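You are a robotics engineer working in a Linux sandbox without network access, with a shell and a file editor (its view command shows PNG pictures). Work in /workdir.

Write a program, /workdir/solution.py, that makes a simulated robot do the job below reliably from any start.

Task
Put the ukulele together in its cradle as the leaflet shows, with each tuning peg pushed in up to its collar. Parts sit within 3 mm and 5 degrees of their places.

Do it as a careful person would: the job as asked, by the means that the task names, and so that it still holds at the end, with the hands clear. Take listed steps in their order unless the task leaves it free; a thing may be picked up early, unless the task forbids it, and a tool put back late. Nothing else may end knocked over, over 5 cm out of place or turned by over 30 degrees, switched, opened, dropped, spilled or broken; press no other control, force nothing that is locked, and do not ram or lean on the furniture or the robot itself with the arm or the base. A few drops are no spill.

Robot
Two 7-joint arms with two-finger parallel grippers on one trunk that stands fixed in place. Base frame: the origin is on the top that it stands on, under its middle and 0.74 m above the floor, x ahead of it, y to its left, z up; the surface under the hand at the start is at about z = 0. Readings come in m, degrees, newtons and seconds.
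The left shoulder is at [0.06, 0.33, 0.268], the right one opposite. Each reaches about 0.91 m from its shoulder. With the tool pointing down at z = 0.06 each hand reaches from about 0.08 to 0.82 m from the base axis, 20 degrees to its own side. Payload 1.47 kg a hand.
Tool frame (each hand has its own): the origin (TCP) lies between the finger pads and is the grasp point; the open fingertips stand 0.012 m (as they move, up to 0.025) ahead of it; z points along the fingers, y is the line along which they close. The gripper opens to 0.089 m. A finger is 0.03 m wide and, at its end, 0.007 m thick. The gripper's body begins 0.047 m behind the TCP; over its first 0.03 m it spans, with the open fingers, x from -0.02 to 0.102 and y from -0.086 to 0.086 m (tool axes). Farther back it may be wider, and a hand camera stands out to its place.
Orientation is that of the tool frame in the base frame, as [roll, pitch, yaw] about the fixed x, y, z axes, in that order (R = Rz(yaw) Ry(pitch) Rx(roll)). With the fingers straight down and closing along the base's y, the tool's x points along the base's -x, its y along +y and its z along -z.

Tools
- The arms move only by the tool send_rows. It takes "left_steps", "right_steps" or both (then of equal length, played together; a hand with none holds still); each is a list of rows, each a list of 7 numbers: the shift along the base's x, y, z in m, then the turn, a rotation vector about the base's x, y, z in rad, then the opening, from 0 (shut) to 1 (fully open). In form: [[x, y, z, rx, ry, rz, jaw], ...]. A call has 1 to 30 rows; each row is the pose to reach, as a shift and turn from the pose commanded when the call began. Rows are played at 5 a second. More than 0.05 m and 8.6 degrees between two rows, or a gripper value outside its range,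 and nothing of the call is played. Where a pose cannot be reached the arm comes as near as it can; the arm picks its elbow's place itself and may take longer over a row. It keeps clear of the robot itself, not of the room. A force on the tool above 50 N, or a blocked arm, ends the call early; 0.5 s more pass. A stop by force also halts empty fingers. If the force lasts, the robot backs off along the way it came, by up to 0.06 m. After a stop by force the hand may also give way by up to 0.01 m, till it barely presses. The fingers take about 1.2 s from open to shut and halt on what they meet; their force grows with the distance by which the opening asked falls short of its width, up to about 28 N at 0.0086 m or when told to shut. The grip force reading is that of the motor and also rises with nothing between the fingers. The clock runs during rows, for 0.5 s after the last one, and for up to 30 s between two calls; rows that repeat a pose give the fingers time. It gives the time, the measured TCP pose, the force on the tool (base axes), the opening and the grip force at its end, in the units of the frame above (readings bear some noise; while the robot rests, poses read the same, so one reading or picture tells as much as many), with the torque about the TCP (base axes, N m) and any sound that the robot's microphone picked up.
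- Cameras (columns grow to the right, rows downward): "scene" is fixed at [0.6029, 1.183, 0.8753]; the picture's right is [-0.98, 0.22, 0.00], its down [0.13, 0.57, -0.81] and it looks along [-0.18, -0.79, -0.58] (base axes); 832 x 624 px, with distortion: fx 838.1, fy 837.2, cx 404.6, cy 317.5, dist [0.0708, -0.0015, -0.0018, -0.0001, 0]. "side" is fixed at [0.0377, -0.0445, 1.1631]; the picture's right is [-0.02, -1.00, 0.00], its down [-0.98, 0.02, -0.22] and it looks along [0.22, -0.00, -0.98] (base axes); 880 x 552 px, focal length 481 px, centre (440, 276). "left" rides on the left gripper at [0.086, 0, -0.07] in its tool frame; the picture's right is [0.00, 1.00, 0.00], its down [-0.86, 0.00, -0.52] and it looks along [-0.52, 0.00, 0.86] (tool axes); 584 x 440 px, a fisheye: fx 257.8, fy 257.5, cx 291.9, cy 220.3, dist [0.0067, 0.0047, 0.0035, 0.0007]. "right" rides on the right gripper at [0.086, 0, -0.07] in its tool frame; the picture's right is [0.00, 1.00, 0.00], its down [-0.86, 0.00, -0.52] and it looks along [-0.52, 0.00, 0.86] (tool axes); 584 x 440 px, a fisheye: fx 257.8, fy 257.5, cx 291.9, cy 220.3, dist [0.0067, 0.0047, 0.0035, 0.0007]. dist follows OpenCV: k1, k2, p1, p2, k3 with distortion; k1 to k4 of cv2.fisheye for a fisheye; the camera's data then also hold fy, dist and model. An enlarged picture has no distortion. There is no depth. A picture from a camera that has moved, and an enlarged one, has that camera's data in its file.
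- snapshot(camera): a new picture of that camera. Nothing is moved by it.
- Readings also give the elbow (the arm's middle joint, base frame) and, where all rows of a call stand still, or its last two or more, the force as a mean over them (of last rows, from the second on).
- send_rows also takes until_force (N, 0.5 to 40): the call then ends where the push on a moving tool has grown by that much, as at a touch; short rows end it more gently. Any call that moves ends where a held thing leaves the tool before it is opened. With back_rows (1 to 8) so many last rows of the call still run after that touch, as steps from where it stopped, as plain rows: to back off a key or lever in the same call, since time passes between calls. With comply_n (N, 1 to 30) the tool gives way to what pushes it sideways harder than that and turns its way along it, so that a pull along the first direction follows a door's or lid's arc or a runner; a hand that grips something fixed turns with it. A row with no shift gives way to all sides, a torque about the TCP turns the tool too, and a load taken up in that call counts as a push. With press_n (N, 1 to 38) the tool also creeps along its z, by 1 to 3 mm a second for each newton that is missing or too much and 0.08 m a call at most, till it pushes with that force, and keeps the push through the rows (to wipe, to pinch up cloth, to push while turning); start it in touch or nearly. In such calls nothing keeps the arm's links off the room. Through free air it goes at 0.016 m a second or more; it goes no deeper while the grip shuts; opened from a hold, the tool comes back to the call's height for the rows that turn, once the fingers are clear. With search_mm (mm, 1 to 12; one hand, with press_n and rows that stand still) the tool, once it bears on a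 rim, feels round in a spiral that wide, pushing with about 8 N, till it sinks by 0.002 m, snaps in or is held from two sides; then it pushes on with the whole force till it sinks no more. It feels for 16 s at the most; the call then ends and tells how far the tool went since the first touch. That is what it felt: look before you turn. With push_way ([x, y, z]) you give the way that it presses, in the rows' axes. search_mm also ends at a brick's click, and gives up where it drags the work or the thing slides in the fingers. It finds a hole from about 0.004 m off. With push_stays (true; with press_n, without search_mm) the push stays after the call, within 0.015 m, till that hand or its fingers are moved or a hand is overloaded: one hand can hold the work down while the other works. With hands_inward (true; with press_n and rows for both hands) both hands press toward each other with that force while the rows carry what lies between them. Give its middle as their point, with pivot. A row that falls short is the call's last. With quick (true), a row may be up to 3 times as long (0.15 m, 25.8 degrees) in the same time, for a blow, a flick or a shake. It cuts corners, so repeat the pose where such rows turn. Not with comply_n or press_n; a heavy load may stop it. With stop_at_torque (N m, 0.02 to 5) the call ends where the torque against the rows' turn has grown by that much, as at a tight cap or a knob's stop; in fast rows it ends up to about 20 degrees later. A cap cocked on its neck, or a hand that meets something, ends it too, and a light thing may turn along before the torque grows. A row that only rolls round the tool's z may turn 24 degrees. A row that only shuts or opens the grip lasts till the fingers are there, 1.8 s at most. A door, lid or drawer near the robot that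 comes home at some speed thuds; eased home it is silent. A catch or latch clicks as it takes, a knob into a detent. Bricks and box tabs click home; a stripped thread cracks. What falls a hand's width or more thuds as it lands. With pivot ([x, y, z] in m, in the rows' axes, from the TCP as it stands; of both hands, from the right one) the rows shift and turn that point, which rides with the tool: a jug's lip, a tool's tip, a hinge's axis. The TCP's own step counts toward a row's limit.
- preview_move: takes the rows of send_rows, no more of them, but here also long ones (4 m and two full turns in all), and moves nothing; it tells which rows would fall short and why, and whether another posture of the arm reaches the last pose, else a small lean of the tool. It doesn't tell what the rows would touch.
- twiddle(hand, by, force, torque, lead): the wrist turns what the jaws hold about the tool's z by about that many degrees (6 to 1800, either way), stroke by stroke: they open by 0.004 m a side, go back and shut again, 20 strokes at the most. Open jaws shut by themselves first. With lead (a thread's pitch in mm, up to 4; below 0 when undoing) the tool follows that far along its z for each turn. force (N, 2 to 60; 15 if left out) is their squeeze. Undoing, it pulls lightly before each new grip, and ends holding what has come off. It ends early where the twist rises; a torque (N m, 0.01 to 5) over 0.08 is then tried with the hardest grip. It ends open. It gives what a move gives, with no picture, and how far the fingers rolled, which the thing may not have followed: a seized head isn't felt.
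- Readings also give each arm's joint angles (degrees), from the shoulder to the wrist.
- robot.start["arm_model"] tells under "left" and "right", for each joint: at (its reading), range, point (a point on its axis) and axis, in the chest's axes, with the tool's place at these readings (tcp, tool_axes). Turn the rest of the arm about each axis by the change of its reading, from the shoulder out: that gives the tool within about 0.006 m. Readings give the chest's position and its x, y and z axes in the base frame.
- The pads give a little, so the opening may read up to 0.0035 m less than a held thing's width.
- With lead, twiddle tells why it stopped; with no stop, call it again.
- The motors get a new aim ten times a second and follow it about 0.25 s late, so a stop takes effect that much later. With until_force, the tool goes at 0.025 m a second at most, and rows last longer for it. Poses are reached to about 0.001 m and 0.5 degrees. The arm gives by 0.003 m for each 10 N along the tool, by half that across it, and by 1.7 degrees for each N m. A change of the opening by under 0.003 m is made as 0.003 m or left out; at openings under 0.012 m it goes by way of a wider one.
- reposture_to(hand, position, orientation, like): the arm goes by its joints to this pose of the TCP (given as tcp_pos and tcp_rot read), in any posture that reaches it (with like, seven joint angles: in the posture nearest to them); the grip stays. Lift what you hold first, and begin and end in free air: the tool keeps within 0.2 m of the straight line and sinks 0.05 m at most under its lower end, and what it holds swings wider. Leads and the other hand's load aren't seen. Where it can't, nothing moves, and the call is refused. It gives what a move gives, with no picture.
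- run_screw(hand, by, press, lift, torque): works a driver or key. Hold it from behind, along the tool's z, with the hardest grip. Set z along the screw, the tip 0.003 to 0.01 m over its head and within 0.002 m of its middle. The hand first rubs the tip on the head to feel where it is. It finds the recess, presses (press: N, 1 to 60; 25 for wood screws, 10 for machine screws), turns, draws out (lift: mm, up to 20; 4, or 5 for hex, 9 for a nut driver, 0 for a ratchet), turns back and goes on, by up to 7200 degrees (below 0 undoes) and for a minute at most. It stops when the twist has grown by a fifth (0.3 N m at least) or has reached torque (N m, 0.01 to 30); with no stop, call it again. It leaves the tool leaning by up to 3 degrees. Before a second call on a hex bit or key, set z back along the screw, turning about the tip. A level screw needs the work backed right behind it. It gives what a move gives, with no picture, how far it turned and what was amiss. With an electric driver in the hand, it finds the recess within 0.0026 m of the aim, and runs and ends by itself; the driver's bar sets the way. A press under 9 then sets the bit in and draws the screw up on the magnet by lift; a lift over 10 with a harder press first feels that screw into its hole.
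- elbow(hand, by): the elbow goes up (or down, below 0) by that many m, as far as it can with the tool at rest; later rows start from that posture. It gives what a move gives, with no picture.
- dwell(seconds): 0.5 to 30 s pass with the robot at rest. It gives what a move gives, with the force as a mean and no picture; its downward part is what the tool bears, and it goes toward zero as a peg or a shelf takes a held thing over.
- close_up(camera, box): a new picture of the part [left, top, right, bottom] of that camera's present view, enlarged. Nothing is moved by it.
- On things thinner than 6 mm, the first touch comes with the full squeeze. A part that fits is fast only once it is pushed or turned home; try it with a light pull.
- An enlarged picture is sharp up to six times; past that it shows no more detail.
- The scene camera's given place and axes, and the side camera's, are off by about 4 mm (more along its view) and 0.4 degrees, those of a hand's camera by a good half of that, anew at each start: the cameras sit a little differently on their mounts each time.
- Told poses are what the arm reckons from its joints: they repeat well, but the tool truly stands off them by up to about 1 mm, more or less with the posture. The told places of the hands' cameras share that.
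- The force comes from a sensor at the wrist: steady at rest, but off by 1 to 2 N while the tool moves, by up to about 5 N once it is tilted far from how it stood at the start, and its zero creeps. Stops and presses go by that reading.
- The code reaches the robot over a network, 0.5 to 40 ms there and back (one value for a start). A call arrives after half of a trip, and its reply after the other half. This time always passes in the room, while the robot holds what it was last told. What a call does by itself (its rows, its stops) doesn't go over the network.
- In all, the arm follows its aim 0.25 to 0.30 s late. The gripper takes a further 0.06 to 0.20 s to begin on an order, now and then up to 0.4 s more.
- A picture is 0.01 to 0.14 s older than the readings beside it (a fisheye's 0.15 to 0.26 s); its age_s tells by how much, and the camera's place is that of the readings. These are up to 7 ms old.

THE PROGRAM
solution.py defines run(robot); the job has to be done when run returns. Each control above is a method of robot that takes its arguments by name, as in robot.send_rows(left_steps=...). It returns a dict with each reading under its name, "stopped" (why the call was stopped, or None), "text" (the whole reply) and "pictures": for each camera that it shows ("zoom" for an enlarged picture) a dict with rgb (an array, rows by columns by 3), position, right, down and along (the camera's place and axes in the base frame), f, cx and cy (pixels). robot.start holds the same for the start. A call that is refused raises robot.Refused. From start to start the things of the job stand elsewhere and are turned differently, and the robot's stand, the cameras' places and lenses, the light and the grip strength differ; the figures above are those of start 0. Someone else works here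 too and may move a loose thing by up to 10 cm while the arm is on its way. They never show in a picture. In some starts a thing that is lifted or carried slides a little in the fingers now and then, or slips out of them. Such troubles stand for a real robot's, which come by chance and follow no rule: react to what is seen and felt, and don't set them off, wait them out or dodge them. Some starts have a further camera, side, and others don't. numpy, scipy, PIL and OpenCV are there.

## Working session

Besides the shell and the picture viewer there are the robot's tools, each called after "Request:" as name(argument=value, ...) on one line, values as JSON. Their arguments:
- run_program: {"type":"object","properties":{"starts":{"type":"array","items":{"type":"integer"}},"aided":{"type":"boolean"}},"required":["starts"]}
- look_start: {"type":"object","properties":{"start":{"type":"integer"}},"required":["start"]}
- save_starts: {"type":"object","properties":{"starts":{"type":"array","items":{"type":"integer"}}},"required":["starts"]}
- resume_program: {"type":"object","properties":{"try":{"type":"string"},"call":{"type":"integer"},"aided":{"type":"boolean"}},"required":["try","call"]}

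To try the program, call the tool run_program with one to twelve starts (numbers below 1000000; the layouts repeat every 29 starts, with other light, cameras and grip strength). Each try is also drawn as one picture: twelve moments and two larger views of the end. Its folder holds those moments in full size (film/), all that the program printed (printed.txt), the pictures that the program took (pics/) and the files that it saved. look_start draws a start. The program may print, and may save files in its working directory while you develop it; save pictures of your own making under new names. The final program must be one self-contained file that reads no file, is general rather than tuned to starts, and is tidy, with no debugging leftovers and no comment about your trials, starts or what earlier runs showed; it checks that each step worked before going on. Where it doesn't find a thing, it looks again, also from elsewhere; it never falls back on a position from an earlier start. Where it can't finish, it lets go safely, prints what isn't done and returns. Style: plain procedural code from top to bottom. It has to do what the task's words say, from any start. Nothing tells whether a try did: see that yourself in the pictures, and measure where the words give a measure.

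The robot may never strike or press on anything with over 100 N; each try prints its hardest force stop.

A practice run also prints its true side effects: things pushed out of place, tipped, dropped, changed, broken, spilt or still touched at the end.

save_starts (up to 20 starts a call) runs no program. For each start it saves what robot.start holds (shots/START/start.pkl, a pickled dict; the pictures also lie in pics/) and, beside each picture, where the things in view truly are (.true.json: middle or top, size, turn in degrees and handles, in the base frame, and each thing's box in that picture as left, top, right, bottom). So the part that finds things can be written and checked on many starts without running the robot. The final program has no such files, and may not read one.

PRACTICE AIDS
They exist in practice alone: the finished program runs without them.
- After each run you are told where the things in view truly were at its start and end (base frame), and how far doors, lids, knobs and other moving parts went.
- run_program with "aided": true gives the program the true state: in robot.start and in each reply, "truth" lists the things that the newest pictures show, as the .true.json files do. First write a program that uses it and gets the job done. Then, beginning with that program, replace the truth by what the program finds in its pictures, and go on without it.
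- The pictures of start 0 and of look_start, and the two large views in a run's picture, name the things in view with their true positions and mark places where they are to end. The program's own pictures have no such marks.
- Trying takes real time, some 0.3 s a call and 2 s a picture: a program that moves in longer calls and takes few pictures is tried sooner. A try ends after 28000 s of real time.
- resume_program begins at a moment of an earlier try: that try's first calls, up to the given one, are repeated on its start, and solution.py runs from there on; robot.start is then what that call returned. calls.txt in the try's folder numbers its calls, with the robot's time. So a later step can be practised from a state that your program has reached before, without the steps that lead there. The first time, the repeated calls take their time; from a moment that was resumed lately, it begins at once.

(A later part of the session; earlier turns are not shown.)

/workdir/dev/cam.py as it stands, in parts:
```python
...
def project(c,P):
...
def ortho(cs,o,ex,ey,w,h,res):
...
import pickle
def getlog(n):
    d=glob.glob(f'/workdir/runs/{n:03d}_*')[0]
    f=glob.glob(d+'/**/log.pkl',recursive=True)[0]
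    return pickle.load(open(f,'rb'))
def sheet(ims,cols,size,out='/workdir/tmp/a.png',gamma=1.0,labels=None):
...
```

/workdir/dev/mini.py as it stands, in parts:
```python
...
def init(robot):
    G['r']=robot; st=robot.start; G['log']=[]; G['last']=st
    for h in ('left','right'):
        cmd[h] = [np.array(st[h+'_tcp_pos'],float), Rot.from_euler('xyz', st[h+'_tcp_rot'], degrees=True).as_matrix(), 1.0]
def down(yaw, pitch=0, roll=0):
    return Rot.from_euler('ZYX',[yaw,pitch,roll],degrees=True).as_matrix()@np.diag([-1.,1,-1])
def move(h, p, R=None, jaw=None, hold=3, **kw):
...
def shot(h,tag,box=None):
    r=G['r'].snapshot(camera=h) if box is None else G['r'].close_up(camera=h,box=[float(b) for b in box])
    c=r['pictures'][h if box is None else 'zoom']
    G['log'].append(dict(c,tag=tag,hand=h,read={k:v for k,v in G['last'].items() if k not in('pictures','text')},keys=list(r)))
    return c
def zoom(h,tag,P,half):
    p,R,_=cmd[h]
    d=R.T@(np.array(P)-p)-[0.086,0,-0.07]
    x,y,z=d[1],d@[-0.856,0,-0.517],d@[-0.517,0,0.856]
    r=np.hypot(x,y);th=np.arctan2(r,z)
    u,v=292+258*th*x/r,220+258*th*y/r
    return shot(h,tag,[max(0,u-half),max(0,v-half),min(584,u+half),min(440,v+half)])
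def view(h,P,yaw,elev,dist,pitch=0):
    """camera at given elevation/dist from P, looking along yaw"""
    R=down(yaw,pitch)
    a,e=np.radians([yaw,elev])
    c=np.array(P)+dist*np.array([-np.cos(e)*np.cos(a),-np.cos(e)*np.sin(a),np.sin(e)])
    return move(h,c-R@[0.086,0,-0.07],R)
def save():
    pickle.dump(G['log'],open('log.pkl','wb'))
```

View /workdir/tmp/a.png

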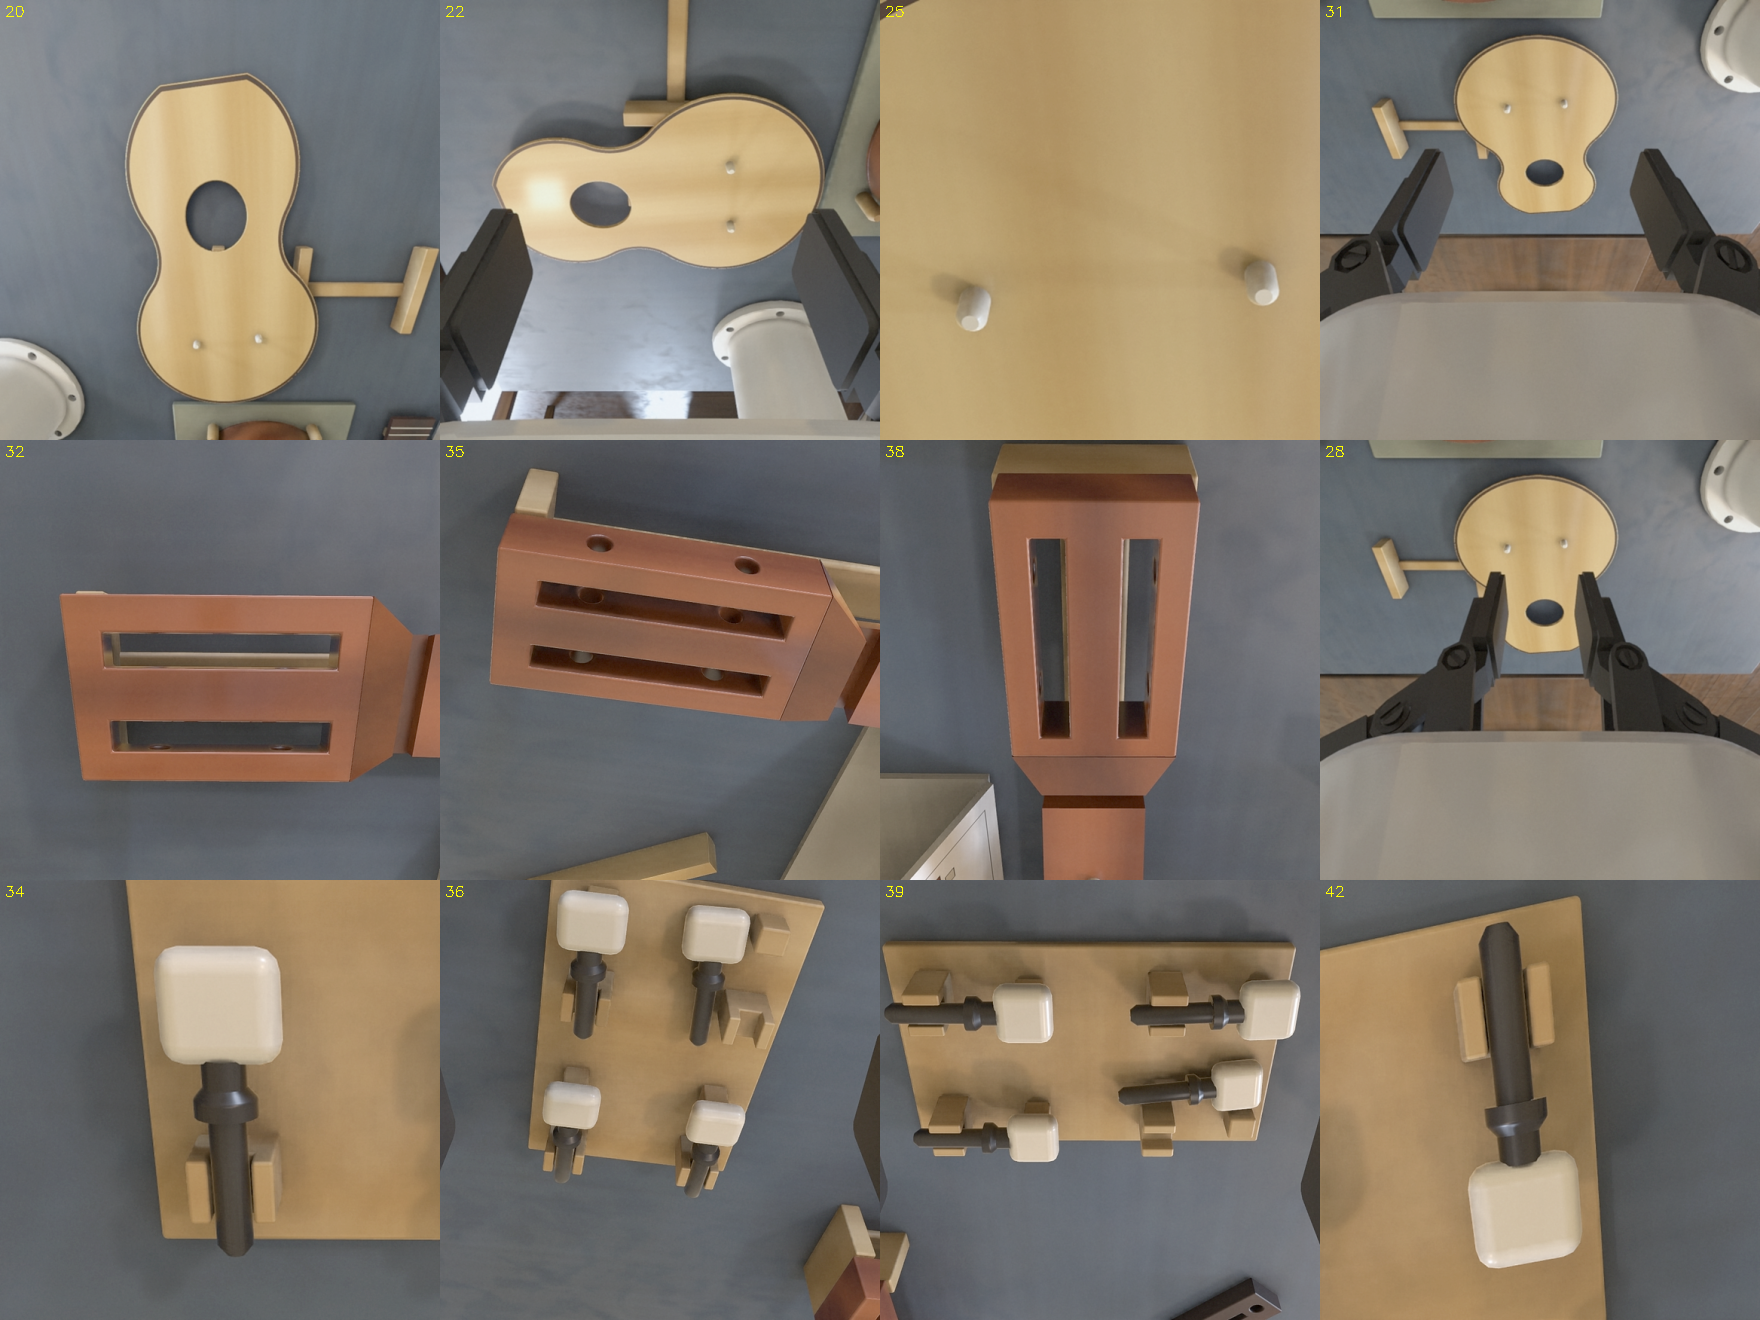

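```bash
cd /workdir; cat > dev/e2.py <<'E'
def run(robot):
    init(robot)
    try: main(robot)
    finally: save()
def main(robot):
    t0=time.time()
    h='left'
    def calib(h,P):
        for yaw,pitch,roll in ((0,0,0),(90,0,0),(180,0,0),(270,0,0),(180,25,0),(90,0,20),(10,-20,0)):
            move(h,P,down(yaw,pitch,roll),hold=5)
            if yaw==0:
                shot(h,'fingerL',[110,235,240,365]); shot(h,'fingerR',[344,235,474,365]); shot(h,'fingers',[142,140,442,440])
            zoom(h,'leaf',[0.6,P[1],0.11],75)
    calib(h,[0.52,0.1,0.36])
    for yaw,el,d in ((0,85,0.2),(0,40,0.2),(90,50,0.2),(130,75,0.24),(270,60,0.2)):
        if yaw==270: move(h,[0.38,0.15,0.2],down(200))
        view(h,[0.465,0.02,0.04],yaw,el,d)
        zoom(h,'heel',[0.475,0.03,0.04],55)
        zoom(h,'neck',[0.475,-0.04,0.04],125)
        zoom(h,'fret',[0.48,0.2,0.02],90)
    move(h,[0.38,0.2,0.2],down(140))
    for yaw,el,d in ((90,60,0.2),(0,80,0.2),(0,45,0.2)):
        view(h,[0.47,0.209,0.03],yaw,el,d)
        zoom(h,'fret',[0.48,0.209,0.02],125)
    move(h,[0.3,0.12,0.2],down(-10))
    for yaw,el,d in ((-60,50,0.17),(30,70,0.17),(170,50,0.17)):
        view(h,[0.095,0.086,0.008],yaw,el,d)
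        zoom(h,'saddle',[0.095,0.086,0.008],50)
    move(h,[0.3,0.15,0.25],down(170))
    move(h,[0.3,0.5,0.25],down(170))
    h='right'
    move(h,[0.45,-0.3,0.36])
    calib(h,[0.52,0.0,0.36])
    move(h,[0.4,-0.2,0.3],down(30))
    for yaw,el,d in ((30,75,0.17),(120,40,0.2),(240,55,0.17)):
        view(h,[0.288,-0.179,0.005],yaw,el,d)
        zoom(h,'bridge',[0.288,-0.179,0.005],65)
    for yaw,el,d in ((230,40,0.22),(180,35,0.24),(150,50,0.3)):
        view(h,[0.187,-0.296,0.005],yaw,el,d)
        zoom(h,'ring',[0.187,-0.296,0.005],45)
    move(h,[0.3,-0.15,0.2],down(150))
    for yaw,el,d in ((190,50,0.17),(100,70,0.17)):
        view(h,[0.126,-0.068,0.008],yaw,el,d)
        zoom(h,'guide',[0.126,-0.068,0.008],50)
    shot(h,'pole')
    print('real',time.time()-t0,time.time())
E
cat dev/mini.py dev/e2.py > solution.py
```

```text
(no output)
```

Request:
run_program(starts=[0,29,58])

```text
start 0: the program ran to its end; ended at 132 s after 91 calls; force stops 0; side effects: pressed on wallx- with the arm or base; picture: runs/005_start0/film.png
truly, at the start (base frame, m): spruce brace middle [0.685, -0.192, 0.008], turned -144.0 degrees; ukulele neck middle [0.475, -0.097, 0.03], turned -90.0 degrees; spruce soundboard middle [0.273, 0.451, 0.022], turned 96.0 degrees; rosette ring middle [0.187, -0.296, 0.006], turned 147.0 degrees; ukulele bridge middle [0.288, -0.179, 0.005], turned -45.0 degrees; fretboard middle [0.48, 0.209, 0.017], turned -90.0 degrees; white saddle middle [0.095, 0.086, 0.008], turned -119.0 degrees; black string guide middle [0.126, -0.068, 0.008], turned 131.0 degrees; tuning peg middle [0.317, -0.348, 0.011], turned -85.0 degrees; tuning peg middle [0.394, -0.332, 0.02], turned -90.0 degrees; tuning peg middle [0.314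, -0.389, 0.02], turned -87.0 degrees; tuning peg middle [0.394, -0.388, 0.02], turned -90.0 degrees; leaflet middle [0.617, 0.118, 0.133], turned -90.0 degrees; ukulele body middle [0.32, 0.18, 0.034], turned -90.0 degrees
truly, at the end (base frame, m): spruce brace middle [0.685, -0.192, 0.008], turned -144.0 degrees; ukulele neck middle [0.475, -0.097, 0.03], turned -90.0 degrees; spruce soundboard middle [0.273, 0.451, 0.022], turned 96.0 degrees; rosette ring middle [0.187, -0.296, 0.006], turned 147.0 degrees; ukulele bridge middle [0.288, -0.179, 0.005], turned -45.0 degrees; fretboard middle [0.48, 0.209, 0.017], turned -90.0 degrees; white saddle middle [0.095, 0.086, 0.008], turned -119.0 degrees; black string guide middle [0.126, -0.068, 0.008], turned 131.0 degrees; tuning peg middle [0.317, -0.348, 0.011], turned -85.0 degrees; tuning peg middle [0.394, -0.332, 0.02], turned -90.0 degrees; tuning peg middle [0.314, -0.389, 0.02], turned -87.0 degrees; tuning peg middle [0.394, -0.388, 0.02], turned -90.0 degrees; ukulele body middle [0.32, 0.18, 0.034], turned -90.0 degrees
, 0.3603] [179.9, 0.2, -179.9] [-58.8, -28.6, 47.8, 111.5, 20.9, 88.6, 164.7] 0.0888 None
right [0.52 0.   0.36] [0.5136, -0.028, 0.3589] [180.0, -0.1, -179.9] [-109.3, -77.6, 46.6, 70.8, 91.3, 134.8, 175.4] 0.0888 None
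right [0.52 0.   0.36] [0.513, -0.0281, 0.3598] [180.0, 0.0, -90.0] [-109.3, -77.7, 46.4, 70.9, 91.5, 135.0, 85.4] 0.0888 None
right [0.52 0.   0.36] [0.5131, -0.0283, 0.3597] [180.0, 0.0, 0.0] [-109.4, -77.7, 46.3, 70.9, 91.6, 135.0, -4.6] 0.0888 None
right [0.52 0.   0.36] [0.5134, -0.0285, 0.36] [179.9, -0.1, 90.1] [-110.7, -79.1, 44.0, 71.1, 94.3, 136.8, -94.6] 0.0888 None
right [0.52 0.   0.36] [0.513, -0.028, 0.3595] [-180.0, -24.9, 0.2] [-96.2, -96.3, 37.5, 100.0, 94.2, 118.3, -9.9] 0.0888 None
right [0.52 0.   0.36] [0.5131, -0.0283, 0.3598] [160.1, 0.0, -89.8] [-133.8, -61.5, 69.3, 29.6, 99.2, 144.0, 106.7] 0.0888 None
right [0.52 0.   0.36] [0.5134, -0.0281, 0.3597] [179.9, 20.0, -170.1] [-96.1, -90.4, 41.4, 96.9, 92.9, 119.7, 160.4] 0.0888 None
right [ 0.4 -0.2  0.3] [0.3927, -0.2277, 0.2996] [-179.8, 0.2, -150.0] [-96.3, -91.6, 42.7, 121.4, 62.2, 129.7, 102.8] 0.0888 None
right [ 0.3244 -0.158   0.0992] [0.3174, -0.1861, 0.0984] [-179.9, -0.1, -150.0] [-43.9, -69.5, 72.8, 155.7, 65.9, 78.0, 129.8] 0.0888 None
right [ 0.3216 -0.2372  0.0636] [0.3146, -0.2649, 0.063] [-179.7, 0.1, -60.1] [-41.3, -42.6, 66.7, 166.0, 55.2, 49.4, 35.6] 0.0888 None
right [ 0.2938 -0.169   0.0743] [0.2869, -0.1969, 0.074] [-180.0, 0.1, 60.1] [-11.7, -33.6, 50.3, 167.0, 38.6, 43.0, -57.1] 0.0888 None
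right [ 0.24   -0.2328  0.0764] [0.2326, -0.2637, 0.0736] [179.8, 0.9, 50.8] [39.3, -53.7, -29.2, 181.7, -30.3, 53.0, -10.1] 0.0888 stopped in row 5 (right hand): the arm was blocked (forearm on something outside); the commanded pose is now the measured one
right [ 0.2976 -0.296   0.0727] [0.2899, -0.3269, 0.0701] [179.8, 1.0, 0.7] [27.4, -36.1, -34.9, 173.5, -30.3, 42.6, 21.0] 0.0888 None
right [ 0.2795 -0.3494  0.1648] [0.2718, -0.3799, 0.1622] [179.8, 1.0, -29.2] [13.9, -56.1, -26.6, 166.5, -23.0, 69.3, 36.4] 0.0888 None
right [ 0.3  -0.15  0.2 ] [0.2929, -0.1804, 0.1973] [179.8, 1.1, -29.1] [35.1, -37.4, -2.8, 154.6, -0.9, 63.4, 62.5] 0.0888 None
right [ 0.1489 -0.064   0.0682] [0.1409, -0.0947, 0.0649] [179.9, 0.7, 10.7] [62.4, -25.9, 10.5, 171.9, 9.1, 34.4, 53.6] 0.0888 None
right [ 0.1212 -0.0406  0.0977] [0.1137, -0.0712, 0.0949] [179.9, 0.9, -79.1] [50.6, -33.1, 32.3, 167.5, 25.7, 43.5, 138.6] 0.0888 None
real 104.71538853645325 1798705815.1462448

start 29: the program ran to its end; ended at 124 s after 91 calls; force stops 0; side effects: none; picture: runs/005_start29/film.png
truly, at the start (base frame, m): spruce brace middle [0.685, -0.192, 0.008], turned -144.0 degrees; ukulele neck middle [0.475, -0.097, 0.03], turned -90.0 degrees; spruce soundboard middle [0.273, 0.451, 0.022], turned 96.0 degrees; rosette ring middle [0.186, -0.296, 0.006], turned 147.0 degrees; ukulele bridge middle [0.288, -0.179, 0.005], turned -45.0 degrees; fretboard middle [0.48, 0.209, 0.017], turned -90.0 degrees; white saddle middle [0.095, 0.086, 0.008], turned -119.0 degrees; black string guide middle [0.126, -0.068, 0.008], turned 131.0 degrees; tuning peg middle [0.317, -0.348, 0.011], turned -85.0 degrees; tuning peg middle [0.394, -0.332, 0.02], turned -90.0 degrees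; tuning peg middle [0.314, -0.389, 0.02], turned -87.0 degrees; tuning peg middle [0.394, -0.388, 0.02], turned -90.0 degrees; leaflet middle [0.617, 0.118, 0.133], turned -90.0 degrees; ukulele body middle [0.32, 0.18, 0.034], turned -90.0 degrees
truly, at the end (base frame, m): spruce brace middle [0.685, -0.192, 0.008], turned -144.0 degrees; ukulele neck middle [0.475, -0.097, 0.03], turned -90.0 degrees; spruce soundboard middle [0.273, 0.451, 0.022], turned 96.0 degrees; rosette ring middle [0.186, -0.296, 0.006], turned 147.0 degrees; ukulele bridge middle [0.288, -0.179, 0.005], turned -45.0 degrees; fretboard middle [0.48, 0.209, 0.017], turned -90.0 degrees; white saddle middle [0.095, 0.086, 0.008], turned -119.0 degrees; black string guide middle [0.126, -0.068, 0.008], turned 131.0 degrees; tuning peg middle [0.317, -0.348, 0.011], turned -85.0 degrees; tuning peg middle [0.394, -0.332, 0.02], turned -90.0 degrees; tuning peg middle [0.314, -0.389, 0.02], turned -87.0 degrees; tuning peg middle [0.394, -0.388, 0.02], turned -90.0 degrees; ukulele body middle [0.32, 0.18, 0.034], turned -90.0 degrees; leaflet middle [0.617, 0.118, 0.133], turned -90.0 degrees
5, -0.0, 0.3604] [-180.0, 0.0, -179.9] [61.3, 23.0, -36.0, 69.3, 13.3, 91.7, -152.2] 0.089 None
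right [0.52 0.   0.36] [0.5203, -0.0003, 0.3599] [-179.8, 0.1, -114.9] [0.0, 73.4, 127.9, 64.2, -90.2, 130.8, -175.3] 0.089 None
right [0.52 0.   0.36] [0.5198, -0.0005, 0.3597] [-179.8, 0.0, -114.8] [0.0, 73.4, 127.8, 64.2, -90.1, 130.8, -175.3] 0.089 None
right [0.52 0.   0.36] [0.5198, -0.0005, 0.3597] [-179.8, 0.0, -114.8] [0.0, 73.4, 127.8, 64.2, -90.1, 130.8, -175.3] 0.089 None
right [0.52 0.   0.36] [0.5198, -0.0003, 0.3599] [168.8, 22.4, 152.8] [-11.0, 78.9, 128.1, 95.2, -102.5, 123.5, -78.7] 0.089 None
right [0.52 0.   0.36] [0.5197, -0.002, 0.3602] [-169.6, 7.1, 85.0] [22.9, 61.4, 117.3, 21.4, -98.7, 138.2, -33.9] 0.089 None
right [0.52 0.   0.36] [0.5193, -0.0021, 0.36] [173.1, -14.7, 2.8] [-5.0, 71.6, 123.2, 79.1, -94.8, 127.9, 70.7] 0.089 None
right [ 0.4 -0.2  0.3] [0.3993, -0.2013, 0.3] [170.4, 5.1, 23.1] [-31.6, 91.9, 138.2, 113.0, -67.4, 145.2, 66.8] 0.089 None
right [ 0.3244 -0.158   0.0992] [0.3239, -0.1596, 0.0995] [170.4, 5.1, 23.1] [-49.2, 96.9, 107.7, 144.0, -77.6, 116.5, 72.4] 0.089 None
right [ 0.3216 -0.2372  0.0636] [0.3208, -0.2386, 0.0637] [170.5, 5.1, 113.1] [-117.7, 33.7, 126.3, 170.9, -60.2, 34.6, -50.1] 0.089 None
right [ 0.2938 -0.169   0.0743] [0.2999, -0.1851, 0.0715] [170.7, 5.2, -149.2] [-109.4, 33.4, 123.4, 168.7, -33.3, 32.4, -164.6] 0.089 stopped in row 14 (right hand): the arm was blocked (forearm on something outside); the commanded pose is now the measured one
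right [ 0.24   -0.2328  0.0764] [0.3015, -0.187, 0.071] [171.0, 5.3, -149.4] [-109.4, 33.4, 123.0, 168.6, -34.1, 32.4, -164.1] 0.089 stopped in row 1 (right hand): the arm was blocked (forearm on something outside); the commanded pose is now the measured one
right [ 0.2976 -0.296   0.0727] [0.3585, -0.2506, 0.0676] [171.1, 5.0, 160.8] [-123.1, 24.8, 125.2, 166.9, -36.0, 23.8, -125.2] 0.089 None
right [ 0.2795 -0.3494  0.1648] [0.3405, -0.3039, 0.1597] [171.0, 5.4, 130.7] [-144.2, 50.4, 146.6, 166.2, -32.6, 52.3, -101.7] 0.089 None
right [ 0.3  -0.15  0.2 ] [0.3612, -0.1039, 0.1946] [171.0, 5.3, 130.7] [-111.1, 25.2, 151.6, 146.6, -23.0, 49.1, -75.0] 0.089 None
right [ 0.1489 -0.064   0.0682] [0.2102, -0.0187, 0.063] [171.1, 5.3, 170.5] [-87.3, 9.9, 148.4, 161.7, -23.7, 18.0, -87.9] 0.089 None
right [ 0.1212 -0.0406  0.0977] [0.1824, 0.005, 0.0921] [171.2, 5.3, 80.7] [-75.6, 5.6, 149.7, 146.6, -17.6, 43.9, 6.5] 0.089 None
real 102.4044542312622 1798705809.8072755

start 58: the program ran to its end; ended at 134 s after 91 calls; force stops 0; side effects: pressed on wallx- with the arm or base; picture: runs/005_start58/film.png
truly, at the start (base frame, m): spruce brace middle [0.685, -0.192, 0.008], turned -144.0 degrees; ukulele neck middle [0.475, -0.097, 0.03], turned -90.0 degrees; spruce soundboard middle [0.273, 0.451, 0.022], turned 96.0 degrees; rosette ring middle [0.186, -0.296, 0.006], turned 147.0 degrees; ukulele bridge middle [0.288, -0.179, 0.005], turned -45.0 degrees; fretboard middle [0.48, 0.209, 0.017], turned -90.0 degrees; white saddle middle [0.095, 0.086, 0.008], turned -119.0 degrees; black string guide middle [0.126, -0.068, 0.008], turned 131.0 degrees; tuning peg middle [0.317, -0.348, 0.011], turned -85.0 degrees; tuning peg middle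 [0.394, -0.332, 0.02], turned -90.0 degrees; tuning peg middle [0.314, -0.389, 0.02], turned -87.0 degrees; tuning peg middle [0.394, -0.388, 0.02], turned -90.0 degrees; leaflet middle [0.617, 0.118, 0.133], turned -90.0 degrees; ukulele body middle [0.32, 0.18, 0.034], turned -90.0 degrees
truly, at the end (base frame, m): spruce brace middle [0.685, -0.192, 0.008], turned -144.0 degrees; ukulele neck middle [0.475, -0.097, 0.03], turned -90.0 degrees; spruce soundboard middle [0.273, 0.451, 0.022], turned 96.0 degrees; rosette ring middle [0.186, -0.296, 0.006], turned 147.0 degrees; ukulele bridge middle [0.288, -0.179, 0.005], turned -45.0 degrees; fretboard middle [0.48, 0.209, 0.017], turned -90.0 degrees; white saddle middle [0.095, 0.086, 0.008], turned -119.0 degrees; black string guide middle [0.126, -0.068, 0.008], turned 131.0 degrees; tuning peg middle [0.317, -0.348, 0.011], turned -85.0 degrees; tuning peg middle [0.394, -0.332, 0.02], turned -90.0 degrees; tuning peg middle [0.314, -0.389, 0.02], turned -87.0 degrees; tuning peg middle [0.394, -0.388, 0.02], turned -90.0 degrees; ukulele body middle [0.32, 0.18, 0.034], turned -90.0 degrees
3596] [180.0, 0.0, 180.0] [-61.0, -29.6, 49.1, 111.3, 22.0, 89.1, 163.7] 0.0887 None
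right [0.52 0.   0.36] [0.5136, -0.0274, 0.3588] [-179.9, -0.1, -179.9] [-109.3, -77.5, 46.8, 70.6, 91.3, 134.8, 175.5] 0.0887 None
right [0.52 0.   0.36] [0.5133, -0.0281, 0.3597] [179.9, -0.1, -89.8] [-109.5, -77.6, 46.4, 70.7, 91.5, 135.0, 85.3] 0.0887 None
right [0.52 0.   0.36] [0.5135, -0.0276, 0.3598] [-180.0, 0.0, 0.1] [-109.9, -78.1, 45.6, 70.7, 92.5, 135.6, -4.5] 0.0887 None
right [0.52 0.   0.36] [0.5132, -0.0279, 0.3597] [-180.0, -0.1, 90.1] [-110.2, -78.6, 44.9, 71.0, 93.3, 136.1, -94.7] 0.0887 None
right [0.52 0.   0.36] [0.5131, -0.0282, 0.3594] [179.8, -25.1, 0.1] [-96.6, -96.9, 36.9, 100.1, 94.7, 118.7, -9.9] 0.0887 None
right [0.52 0.   0.36] [0.513, -0.0278, 0.3594] [160.2, -0.2, -89.6] [-133.9, -61.5, 69.1, 29.3, 99.4, 144.0, 106.7] 0.0887 None
right [0.52 0.   0.36] [0.513, -0.028, 0.3594] [179.9, 20.2, -169.8] [-95.8, -90.5, 41.5, 97.3, 92.8, 119.5, 160.1] 0.0887 None
right [ 0.4 -0.2  0.3] [0.3929, -0.2278, 0.2992] [-179.8, 0.1, -149.9] [-96.2, -91.5, 42.8, 121.4, 62.2, 129.5, 102.7] 0.0887 None
right [ 0.3244 -0.158   0.0992] [0.3173, -0.1858, 0.0989] [-180.0, 0.1, -149.9] [-43.7, -69.2, 72.7, 155.9, 66.0, 77.7, 129.7] 0.0887 None
right [ 0.3216 -0.2372  0.0636] [0.3149, -0.2653, 0.0634] [179.9, 0.2, -60.1] [-41.7, -42.1, 66.5, 165.6, 54.2, 49.5, 35.9] 0.0887 None
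right [ 0.2938 -0.169   0.0743] [0.2871, -0.1969, 0.0736] [-180.0, 0.1, 60.3] [-11.8, -33.5, 50.4, 167.1, 38.7, 42.9, -57.3] 0.0887 None
right [ 0.24   -0.2328  0.0764] [0.2415, -0.2544, 0.0743] [179.5, 0.6, 51.9] [40.8, -48.9, -27.4, 180.1, -28.2, 49.2, -10.6] 0.0887 stopped in row 5 (right hand): the arm was blocked (forearm on something outside); the commanded pose is now the measured one
right [ 0.2976 -0.296   0.0727] [0.2989, -0.3175, 0.0704] [179.4, 0.4, 2.1] [24.7, -32.1, -27.7, 172.7, -24.0, 39.3, 17.8] 0.0887 None
right [ 0.2795 -0.3494  0.1648] [0.2808, -0.3707, 0.1631] [179.7, 0.5, -27.9] [11.8, -52.7, -21.8, 166.1, -18.9, 66.4, 34.1] 0.0887 None
right [ 0.3  -0.15  0.2 ] [0.3007, -0.1712, 0.1976] [179.7, 0.5, -27.8] [31.5, -34.7, 1.6, 152.9, 1.4, 62.4, 59.9] 0.0887 None
right [ 0.1489 -0.064   0.0682] [0.1495, -0.0857, 0.0658] [179.7, 0.5, 11.9] [57.3, -23.3, 15.1, 169.6, 11.1, 34.1, 50.1] 0.0887 None
right [ 0.1212 -0.0406  0.0977] [0.1219, -0.0619, 0.0959] [179.6, 0.5, -78.0] [45.7, -30.6, 35.1, 165.0, 26.1, 43.5, 135.5] 0.0887 None
real 102.24956846237183 1798705809.474477
```

```bash
cd /workdir; ls runs; tail -qn1 runs/00[5-7]*/printed.txt; grep -v None runs/005*/printed.txt
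```

```text
003_start0
004_start0
005_start0
005_start29
005_start58
real 104.71538853645325 1798705815.1462448
real 102.4044542312622 1798705809.8072755
real 102.24956846237183 1798705809.474477
runs/005_start0/printed.txt:right [ 0.24   -0.2328  0.0764] [0.2326, -0.2637, 0.0736] [179.8, 0.9, 50.8] [39.3, -53.7, -29.2, 181.7, -30.3, 53.0, -10.1] 0.0888 stopped in row 5 (right hand): the arm was blocked (forearm on something outside); the commanded pose is now the measured one
runs/005_start0/printed.txt:real 104.71538853645325 1798705815.1462448
runs/005_start29/printed.txt:right [ 0.2938 -0.169   0.0743] [0.2999, -0.1851, 0.0715] [170.7, 5.2, -149.2] [-109.4, 33.4, 123.4, 168.7, -33.3, 32.4, -164.6] 0.089 stopped in row 14 (right hand): the arm was blocked (forearm on something outside); the commanded pose is now the measured one
runs/005_start29/printed.txt:right [ 0.24   -0.2328  0.0764] [0.3015, -0.187, 0.071] [171.0, 5.3, -149.4] [-109.4, 33.4, 123.0, 168.6, -34.1, 32.4, -164.1] 0.089 stopped in row 1 (right hand): the arm was blocked (forearm on something outside); the commanded pose is now the measured one
runs/005_start29/printed.txt:real 102.4044542312622 1798705809.8072755
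runs/005_start58/printed.txt:right [ 0.24   -0.2328  0.0764] [0.2415, -0.2544, 0.0743] [179.5, 0.6, 51.9] [40.8, -48.9, -27.4, 180.1, -28.2, 49.2, -10.6] 0.0887 stopped in row 5 (right hand): the arm was blocked (forearm on something outside); the commanded pose is now the measured one
runs/005_start58/printed.txt:real 102.24956846237183 1798705809.474477
```

```bash
cd /workdir; grep -n right runs/005_start29/printed.txt | head -3; head -2 runs/005_start29/printed.txt; sed -n 1,12p runs/005_start29/calls.txt | tr '\n' ';'; cat runs/005_start29/pics/000_right.json; echo; cat runs/005_start58/pics/000_right.json; echo; cat runs/005_start58/pics/000_scene.json; ls runs/005_start58/pics | head -8;  sed -i 's/def getlog(n):/def getlog(n,s=""):/; s/{n:03d}_\*/{n:03d}_start{s or "*"}/; s/f.\/workdir\/runs\/{n:03d}_start{s or "\*"}./"\/workdir\/runs\/%03d_start%s"%(n,"*" if s=="" else s)/' dev/cam.py; python3 -c "
import sys;sys.path.insert(0,'dev')
from cam import *
L=getlog(5,0)
print([(i,c['tag']) for i,c in enumerate(L)])
idx=[0,10,13,16,19,22,14,26,29,41,42,44]
sheet([L[i]['rgb'] for i in idx],4,440,gamma=0.7,labels=idx)
"
```

```text
24:right [ 0.45 -0.3   0.36] [0.4503, -0.2999, 0.3601] [-180.0, 0.0, -180.0] [56.2, -23.6, -40.9, 111.8, -15.2, 86.6, -161.3] 0.089 None
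25:right [0.52 0.   0.36] [0.5205, -0.0, 0.3604] [-180.0, 0.0, -179.9] [61.3, 23.0, -36.0, 69.3, 13.3, 91.7, -152.2] 0.089 None
26:right [0.52 0.   0.36] [0.5203, -0.0003, 0.3599] [-179.8, 0.1, -114.9] [0.0, 73.4, 127.9, 64.2, -90.2, 130.8, -175.3] 0.089 None
left [0.52 0.1  0.36] [0.52, 0.1003, 0.3601] [-179.9, 0.1, 179.9] [21.6, 7.7, 5.5, 86.0, -0.7, 86.2, -153.0] 0.089 None
left [0.52 0.1  0.36] [0.52, 0.1003, 0.3596] [-180.0, 0.0, -90.0] [24.8, 7.7, 1.9, 86.0, -0.2, 86.3, -63.3] 0.089 None
1 2.2 s send_rows;2 2.2 s close_up;3 2.2 s close_up;4 2.2 s close_up;5 2.3 s close_up;6 6.2 s send_rows;7 6.2 s close_up;8 10.2 s send_rows;9 10.2 s close_up;10 14.1 s send_rows;11 14.1 s close_up;12 18.1 s send_rows;{"position": [0.2716, -0.2927, 0.3974], "right": [-0.0017, 1.0, 0.0002], "down": [0.857, 0.0013, 0.5154], "along": [0.5154, 0.001, -0.857], "f": 257.8, "cx": 291.9, "cy": 220.3, "fy": 257.5, "dist": [0.0067, 0.0047, 0.0035, 0.0007], "model": "fisheye", "age_s": 0.223}
{"position": [0.2788, -0.3446, 0.4219], "right": [-0.0015, 1.0, 0.0008], "down": [0.8559, 0.0009, 0.5171], "along": [0.5171, 0.0015, -0.8559], "f": 257.8, "cx": 291.9, "cy": 220.3, "fy": 257.5, "dist": [0.0067, 0.0047, 0.0035, 0.0007], "model": "fisheye", "age_s": 0.153}
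{"position": [0.6514, 1.4672, 1.2541], "right": [-0.969, 0.247, 0.0], "down": [0.1568, 0.615, -0.7728], "along": [-0.1909, -0.7488, -0.6347], "f": 838.1, "cx": 404.6, "cy": 317.5, "fy": 837.2, "dist": [0.0708, -0.0015, -0.0018, -0.0001, 0], "model": "radial", "age_s": 0.037}000_left.json
000_left.png
000_right.json
000_right.png
000_scene.json
000_scene.png
000_side.json
000_side.png
[(0, 'fingerL'), (1, 'fingerR'), (2, 'fingers'), (3, 'leaf'), (4, 'leaf'), (5, 'leaf'), (6, 'leaf'), (7, 'leaf'), (8, 'leaf'), (9, 'leaf'), (10, 'heel'), (11, 'neck'), (12, 'fret'), (13, 'heel'), (14, 'neck'), (15, 'fret'), (16, 'heel'), (17, 'neck'), (18, 'fret'), (19, 'heel'), (20, 'neck'), (21, 'fret'), (22, 'heel'), (23, 'neck'), (24, 'fret'), (25, 'fret'), (26, 'fret'), (27, 'fret'), (28, 'saddle'), (29, 'saddle'), (30, 'saddle'), (31, 'fingerL'), (32, 'fingerR'), (33, 'fingers'), (34, 'leaf'), (35, 'leaf'), (36, 'leaf'), (37, 'leaf'), (38, 'leaf'), (39, 'leaf'), (40, 'leaf'), (41, 'bridge'), (42, 'bridge'), (43, 'bridge'), (44, 'ring'), (45, 'ring'), (46, 'ring'), (47, 'guide'), (48, 'guide'), (49, 'pole')]
```

View /workdir/tmp/a.png

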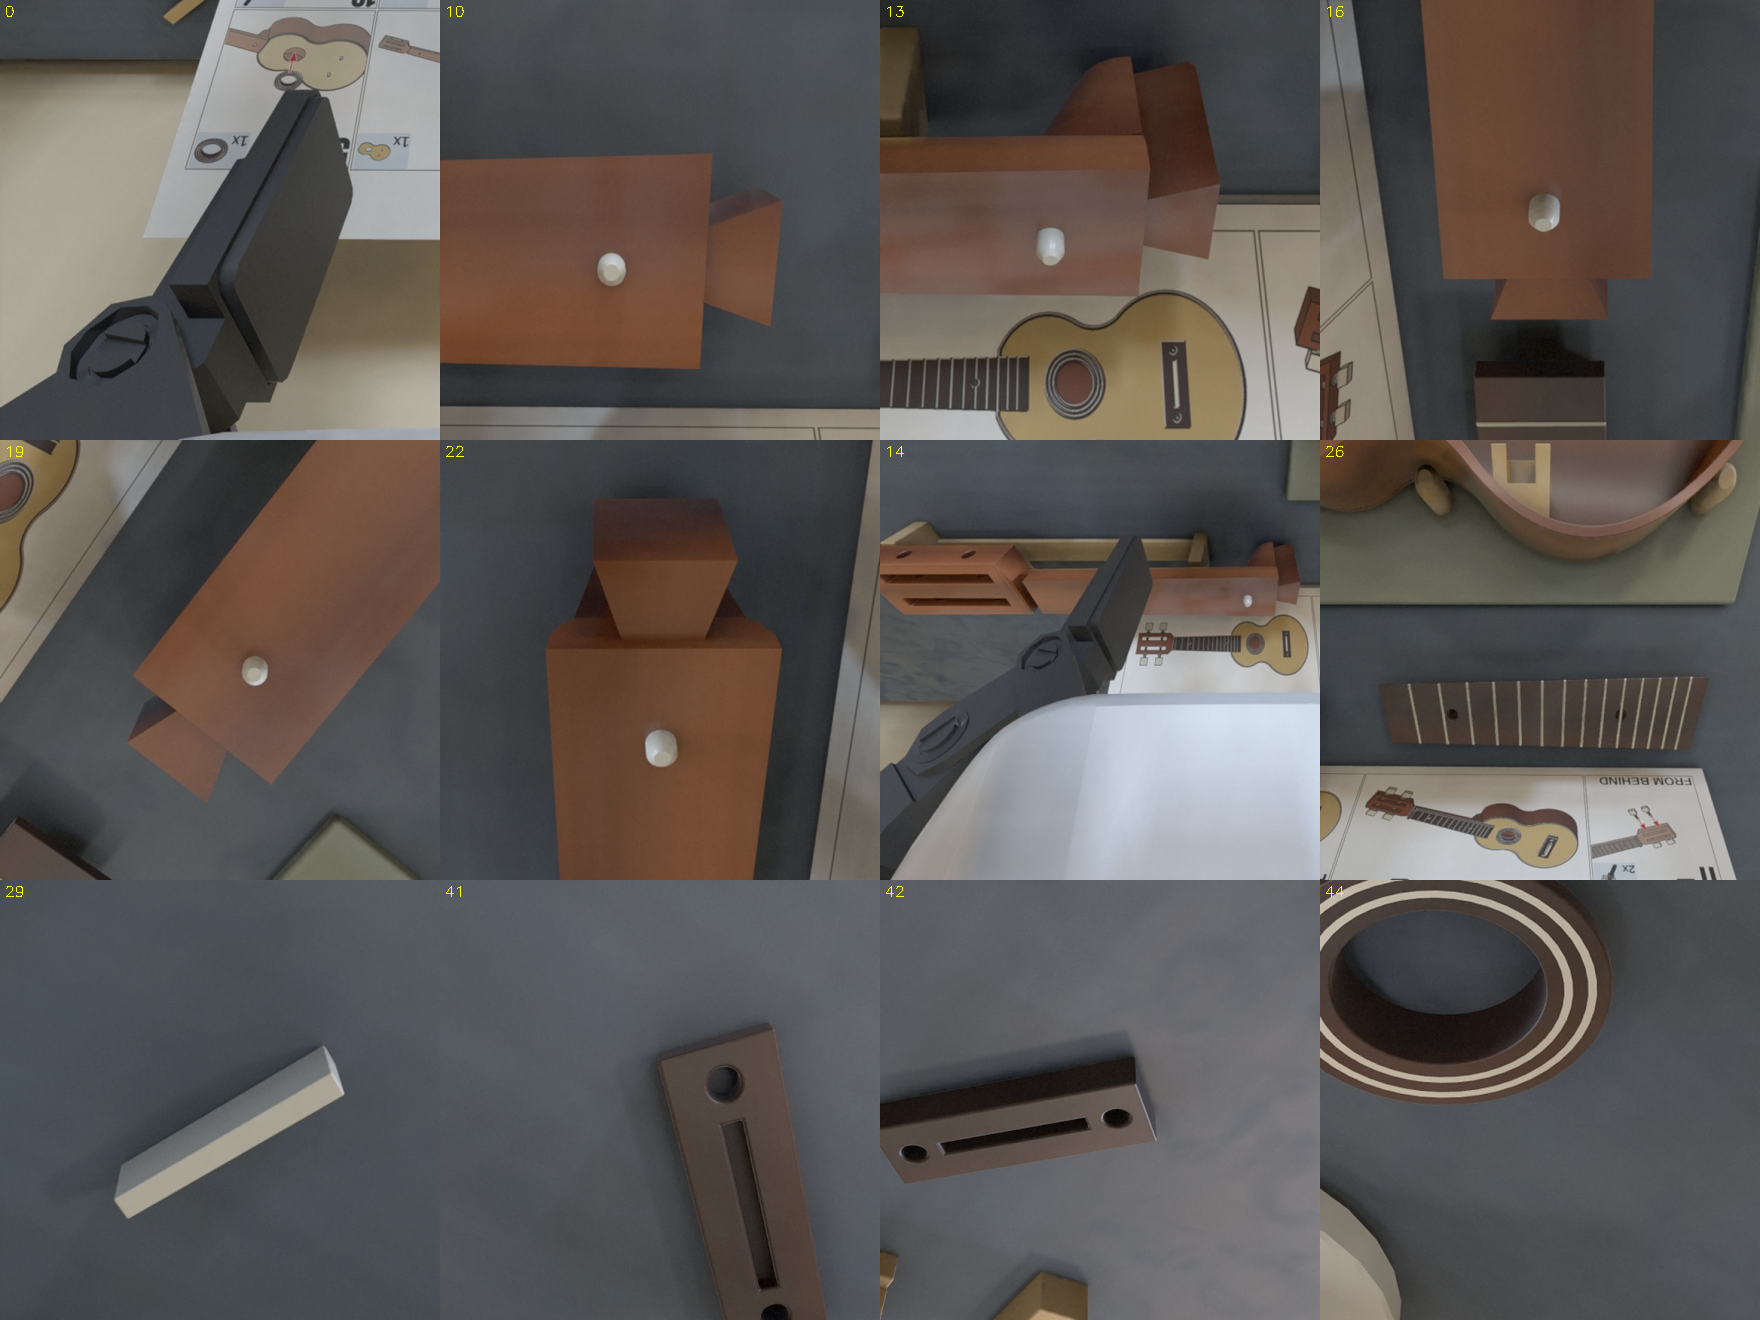

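```bash
cd /workdir; cat > dev/ba.py <<'E'
import sys;sys.path.insert(0,'/workdir/dev')
from cam import *
from scipy.optimize import least_squares
from scipy.spatial.transform import Rotation as Rot
def Tof(c):
    T=np.eye(4);R=np.stack([c['right'],c['down'],c['along']],1);T[:3,:3]=Rot.from_matrix(R).as_matrix();T[:3,3]=c['position'];return T
def se3(x):
    T=np.eye(4);T[:3,:3]=Rot.from_rotvec(x[3:6]).as_matrix();T[:3,3]=x[:3];return T
def ba(cs,verbose=True,free_c=False):
    a=np.radians(55.5)
    o=np.array([0.617,0.118,0.133]);ex=np.array([0,-1,0.]);ey=np.array([-np.cos(a),0,-np.sin(a)])
    res=0.0004
    orth=[cv2.cvtColor(ortho([c],o,ex,ey,0.42,0.32,res),cv2.COLOR_RGB2GRAY) for c in cs]
    H,W=orth[0].shape
    sift=cv2.SIFT_create()
    F=[sift.detectAndCompute(g,cv2.erode((g>0).astype(np.uint8),np.ones((25,25)))) for g in orth]
    M=[]
    for i in range(len(cs)):
        for j in range(i):
            if F[i][1] is None or F[j][1] is None: continue
            m=[a for a,b in cv2.BFMatcher().knnMatch(F[i][1],F[j][1],2) if a.distance<0.7*b.distance]
            if len(m)<12: continue
            p=np.array([F[i][0][k.queryIdx].pt for k in m]);q=np.array([F[j][0][k.trainIdx].pt for k in m])
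            Hm,inl=cv2.findHomography(p,q,cv2.RANSAC,1.0);inl=inl.ravel()>0
            if inl.sum()<12: continue
            def px(c,p): return project(c,o+((p[:,:1]-W/2+.5)*ex+(p[:,1:]-H/2+.5)*ey)*res)
            M.append((i,j,px(cs[i],p[inl]),px(cs[j],q[inl])))
    Ts=[Tof(c) for c in cs]
    def f(x):
        X=se3(x[:6]);n=Rot.from_rotvec(x[6]*ex+x[7]*ey).apply(np.cross(ex,ey));d=n@o+x[8]
        off=x[9:11] if free_c else np.array([0.5,0.5])
        def hit(i,p):
            c=cs[i];T=Ts[i]@X
            r=np.c_[(p[:,0]+off[0]-c['cx'])/c['f'],(p[:,1]+off[1]-c['cy'])/c['f'],np.ones(len(p))*(1+(x[11] if free_c else 0))]@T[:3,:3].T
            return T[:3,3]+r*((d-n@T[:3,3])/(r@n))[:,None]
        return np.concatenate([((hit(i,p)-hit(j,q))*1000/np.sqrt(len(p)/50)).ravel() for i,j,p,q in M])
    r=least_squares(f,np.zeros(12),x_scale=[1e-3]*9+[1,1,1e-3])
    if verbose: print(len(M),'rms',np.sqrt(np.mean(r.fun**2)).round(3),'t',(r.x[:3]*1e3).round(2),'r',np.degrees(r.x[3:8]).round(3),r.x[8:].round(4))
    return r.x[:6]
if __name__=='__main__':
    out={}
    for s in (0,29,58):
        L=getlog(5,s)
        for h in ('left','right'):
            cs=[c for c in L if c['tag']=='leaf' and c['hand']==h]
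            print(s,h,end=' ');out[s,h]=ba(cs); ba(cs,free_c=True)
    pickle.dump(out,open('/workdir/dev/cal0.pkl','wb'))
    c=L[3];r=c['read'];T=np.eye(4);T[:3,:3]=Rot.from_euler('xyz',r['left_tcp_rot'],degrees=True).as_matrix();T[:3,3]=r['left_tcp_pos']
    for h in ('left','right'):
      A=[]
      for c in L:
        if c['hand']!=h: continue
        r=c['read'];T=np.eye(4);T[:3,:3]=Rot.from_euler('xyz',r[h+'_tcp_rot'],degrees=True).as_matrix();T[:3,3]=r[h+'_tcp_pos'];A.append(np.linalg.inv(T)@Tof(c))
      print(np.mean(A,0).round(5))
E
python3 dev/ba.py
```

```text
0 left 21 rms 0.065 t [-0.92  1.39  6.13] r [ 1.630e-01  2.900e-02 -1.000e-03  4.464e+00  3.300e-01] [-0.0332  0.      0.      0.    ]
21 rms 0.061 t [-0.88  3.67 12.58] r [0.214 0.102 0.061 4.542 0.364] [-0.0434 -0.7814  1.0538 -0.0012]
0 right 21 rms 0.082 t [ 0.47 22.45 62.45] r [ 0.005  0.198 -0.139  4.417  0.255] [-0.1281  0.      0.      0.    ]
21 rms 0.081 t [ 0.44 21.59 60.14] r [ 0.018  0.277 -0.086  4.16   0.258] [-0.1248 -0.6042  1.7408  0.0025]
29 left 21 rms 0.087 t [ 0.32 10.38 28.27] r [-0.028 -0.023 -0.157  4.382  0.394] [-0.0681  0.      0.      0.    ]
21 rms 0.085 t [ 0.3  11.26 30.38] r [-0.033  0.029 -0.144  4.361  0.394] [-0.0721 -0.2918  0.1923  0.0013]
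29 right 13 rms 0.06 t [-0.72 22.66 70.86] r [-0.13   0.305  0.141  3.832  0.199] [-0.1378  0.      0.      0.    ]
13 rms 0.051 t [-0.64 23.44 70.83] r [-2.670e-01  1.490e-01  2.000e-03  3.224e+00  1.140e-01] [-0.1423  2.302  -2.2972  0.0212]
58 left 21 rms 0.059 t [-0.8  11.09 29.66] r [-0.072  0.079  0.086  4.63   0.265] [-0.0745  0.      0.      0.    ]
21 rms 0.058 t [-0.81 11.49 30.64] r [-0.048  0.146  0.118  4.693  0.282] [-7.600e-02 -5.361e-01  5.059e-01 -3.000e-04]
58 right 21 rms 0.121 t [-0.11 31.45 87.34] r [ 0.272 -0.614  0.474  5.052  0.905] [-0.172  0.     0.     0.   ]
21 rms 0.063 t [ -1.07  36.57 103.89] r [ 50.777 -16.188 -10.372 -38.479  -6.088] [-2.598000e-01  7.623009e+02  1.088223e+03 -5.510000e-01]
[[ 1.4000e-03 -8.5594e-01 -5.1708e-01  8.5850e-02]
 [ 1.0000e+00  1.1500e-03  8.1000e-04 -1.3000e-04]
 [-1.0000e-04 -5.1708e-01  8.5594e-01 -6.9760e-02]
 [ 0.0000e+00  0.0000e+00  0.0000e+00  1.0000e+00]]
[[ 1.6200e-03 -8.5582e-01 -5.1727e-01  8.5670e-02]
 [ 1.0000e+00  1.3400e-03  9.2000e-04  1.5000e-04]
 [-9.0000e-05 -5.1727e-01  8.5582e-01 -7.0770e-02]
 [ 0.0000e+00  0.0000e+00  0.0000e+00  1.0000e+00]]
```

```bash
cd /workdir; cat >> dev/cam.py <<'E'
def grid(c,o,ex,ey,w,h,res,step=10,gamma=0.65):
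    im=ortho(c if isinstance(c,list) else [c],o,ex,-np.array(ey,float),w,h,res);im=(255*(im/255.)**gamma).astype(np.uint8)
    H,W=im.shape[:2];ov=im.copy()
    for k in range(-400,401,step):
        u=int(round(W/2+k*1e-3/res-.5));v=int(round(H/2-k*1e-3/res-.5))
        cv2.line(ov,(u,0),(u,H),(0,255,255),1);cv2.line(ov,(0,v),(W,v),(0,255,255),1)
    im=cv2.addWeighted(im,.8,ov,.2,0)
    for k in range(-400,401,step):
        u=int(round(W/2+k*1e-3/res-.5));v=int(round(H/2-k*1e-3/res-.5))
        cv2.putText(im,str(k),(u+1,10),0,0.35,(255,255,0),1);cv2.putText(im,str(k),(0,v-1),0,0.35,(255,255,0),1)
    return im
def stack(ims,out='/workdir/tmp/a.png'):
    rows=[]
    for r in ims:
        r=r if isinstance(r,list) else [r];H=max(i.shape[0] for i in r)
        rows.append(np.hstack([np.pad(i,((0,H-i.shape[0]),(0,3),(0,0))) for i in r]))
    W=max(i.shape[1] for i in rows)
    Image.fromarray(np.vstack([np.pad(i,((0,3),(0,W-i.shape[1]),(0,0))) for i in rows])).save(out)
def ax(y):
    a=np.radians(y);return [np.cos(a),np.sin(a),0],[-np.sin(a),np.cos(a),0]
E
python3 -c "
import sys;sys.path.insert(0,'dev')
from cam import *
A=getlog(4);B=getlog(5,0)
stack([grid(A[1],[.32,.18,.06],*ax(-90),.26,.175,.0002),
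 grid(B[11],[.475,-.097,.049],*ax(-90),.32,.07,.0002),
 [grid(A[32],[.475,-.197,.045],*ax(-90),.13,.07,.0002),grid(A[35],[.447,-.197,.03],[0,-1,0],[0,0,1],.12,.07,.0002),grid(B[13],[.46,.033,.03],[0,-1,0],[0,0,1],.07,.07,.0002)],
 grid(B[26],[.48,.209,.0195],*ax(-90),.22,.06,.00014)])
"
```

```text
(no output)
```

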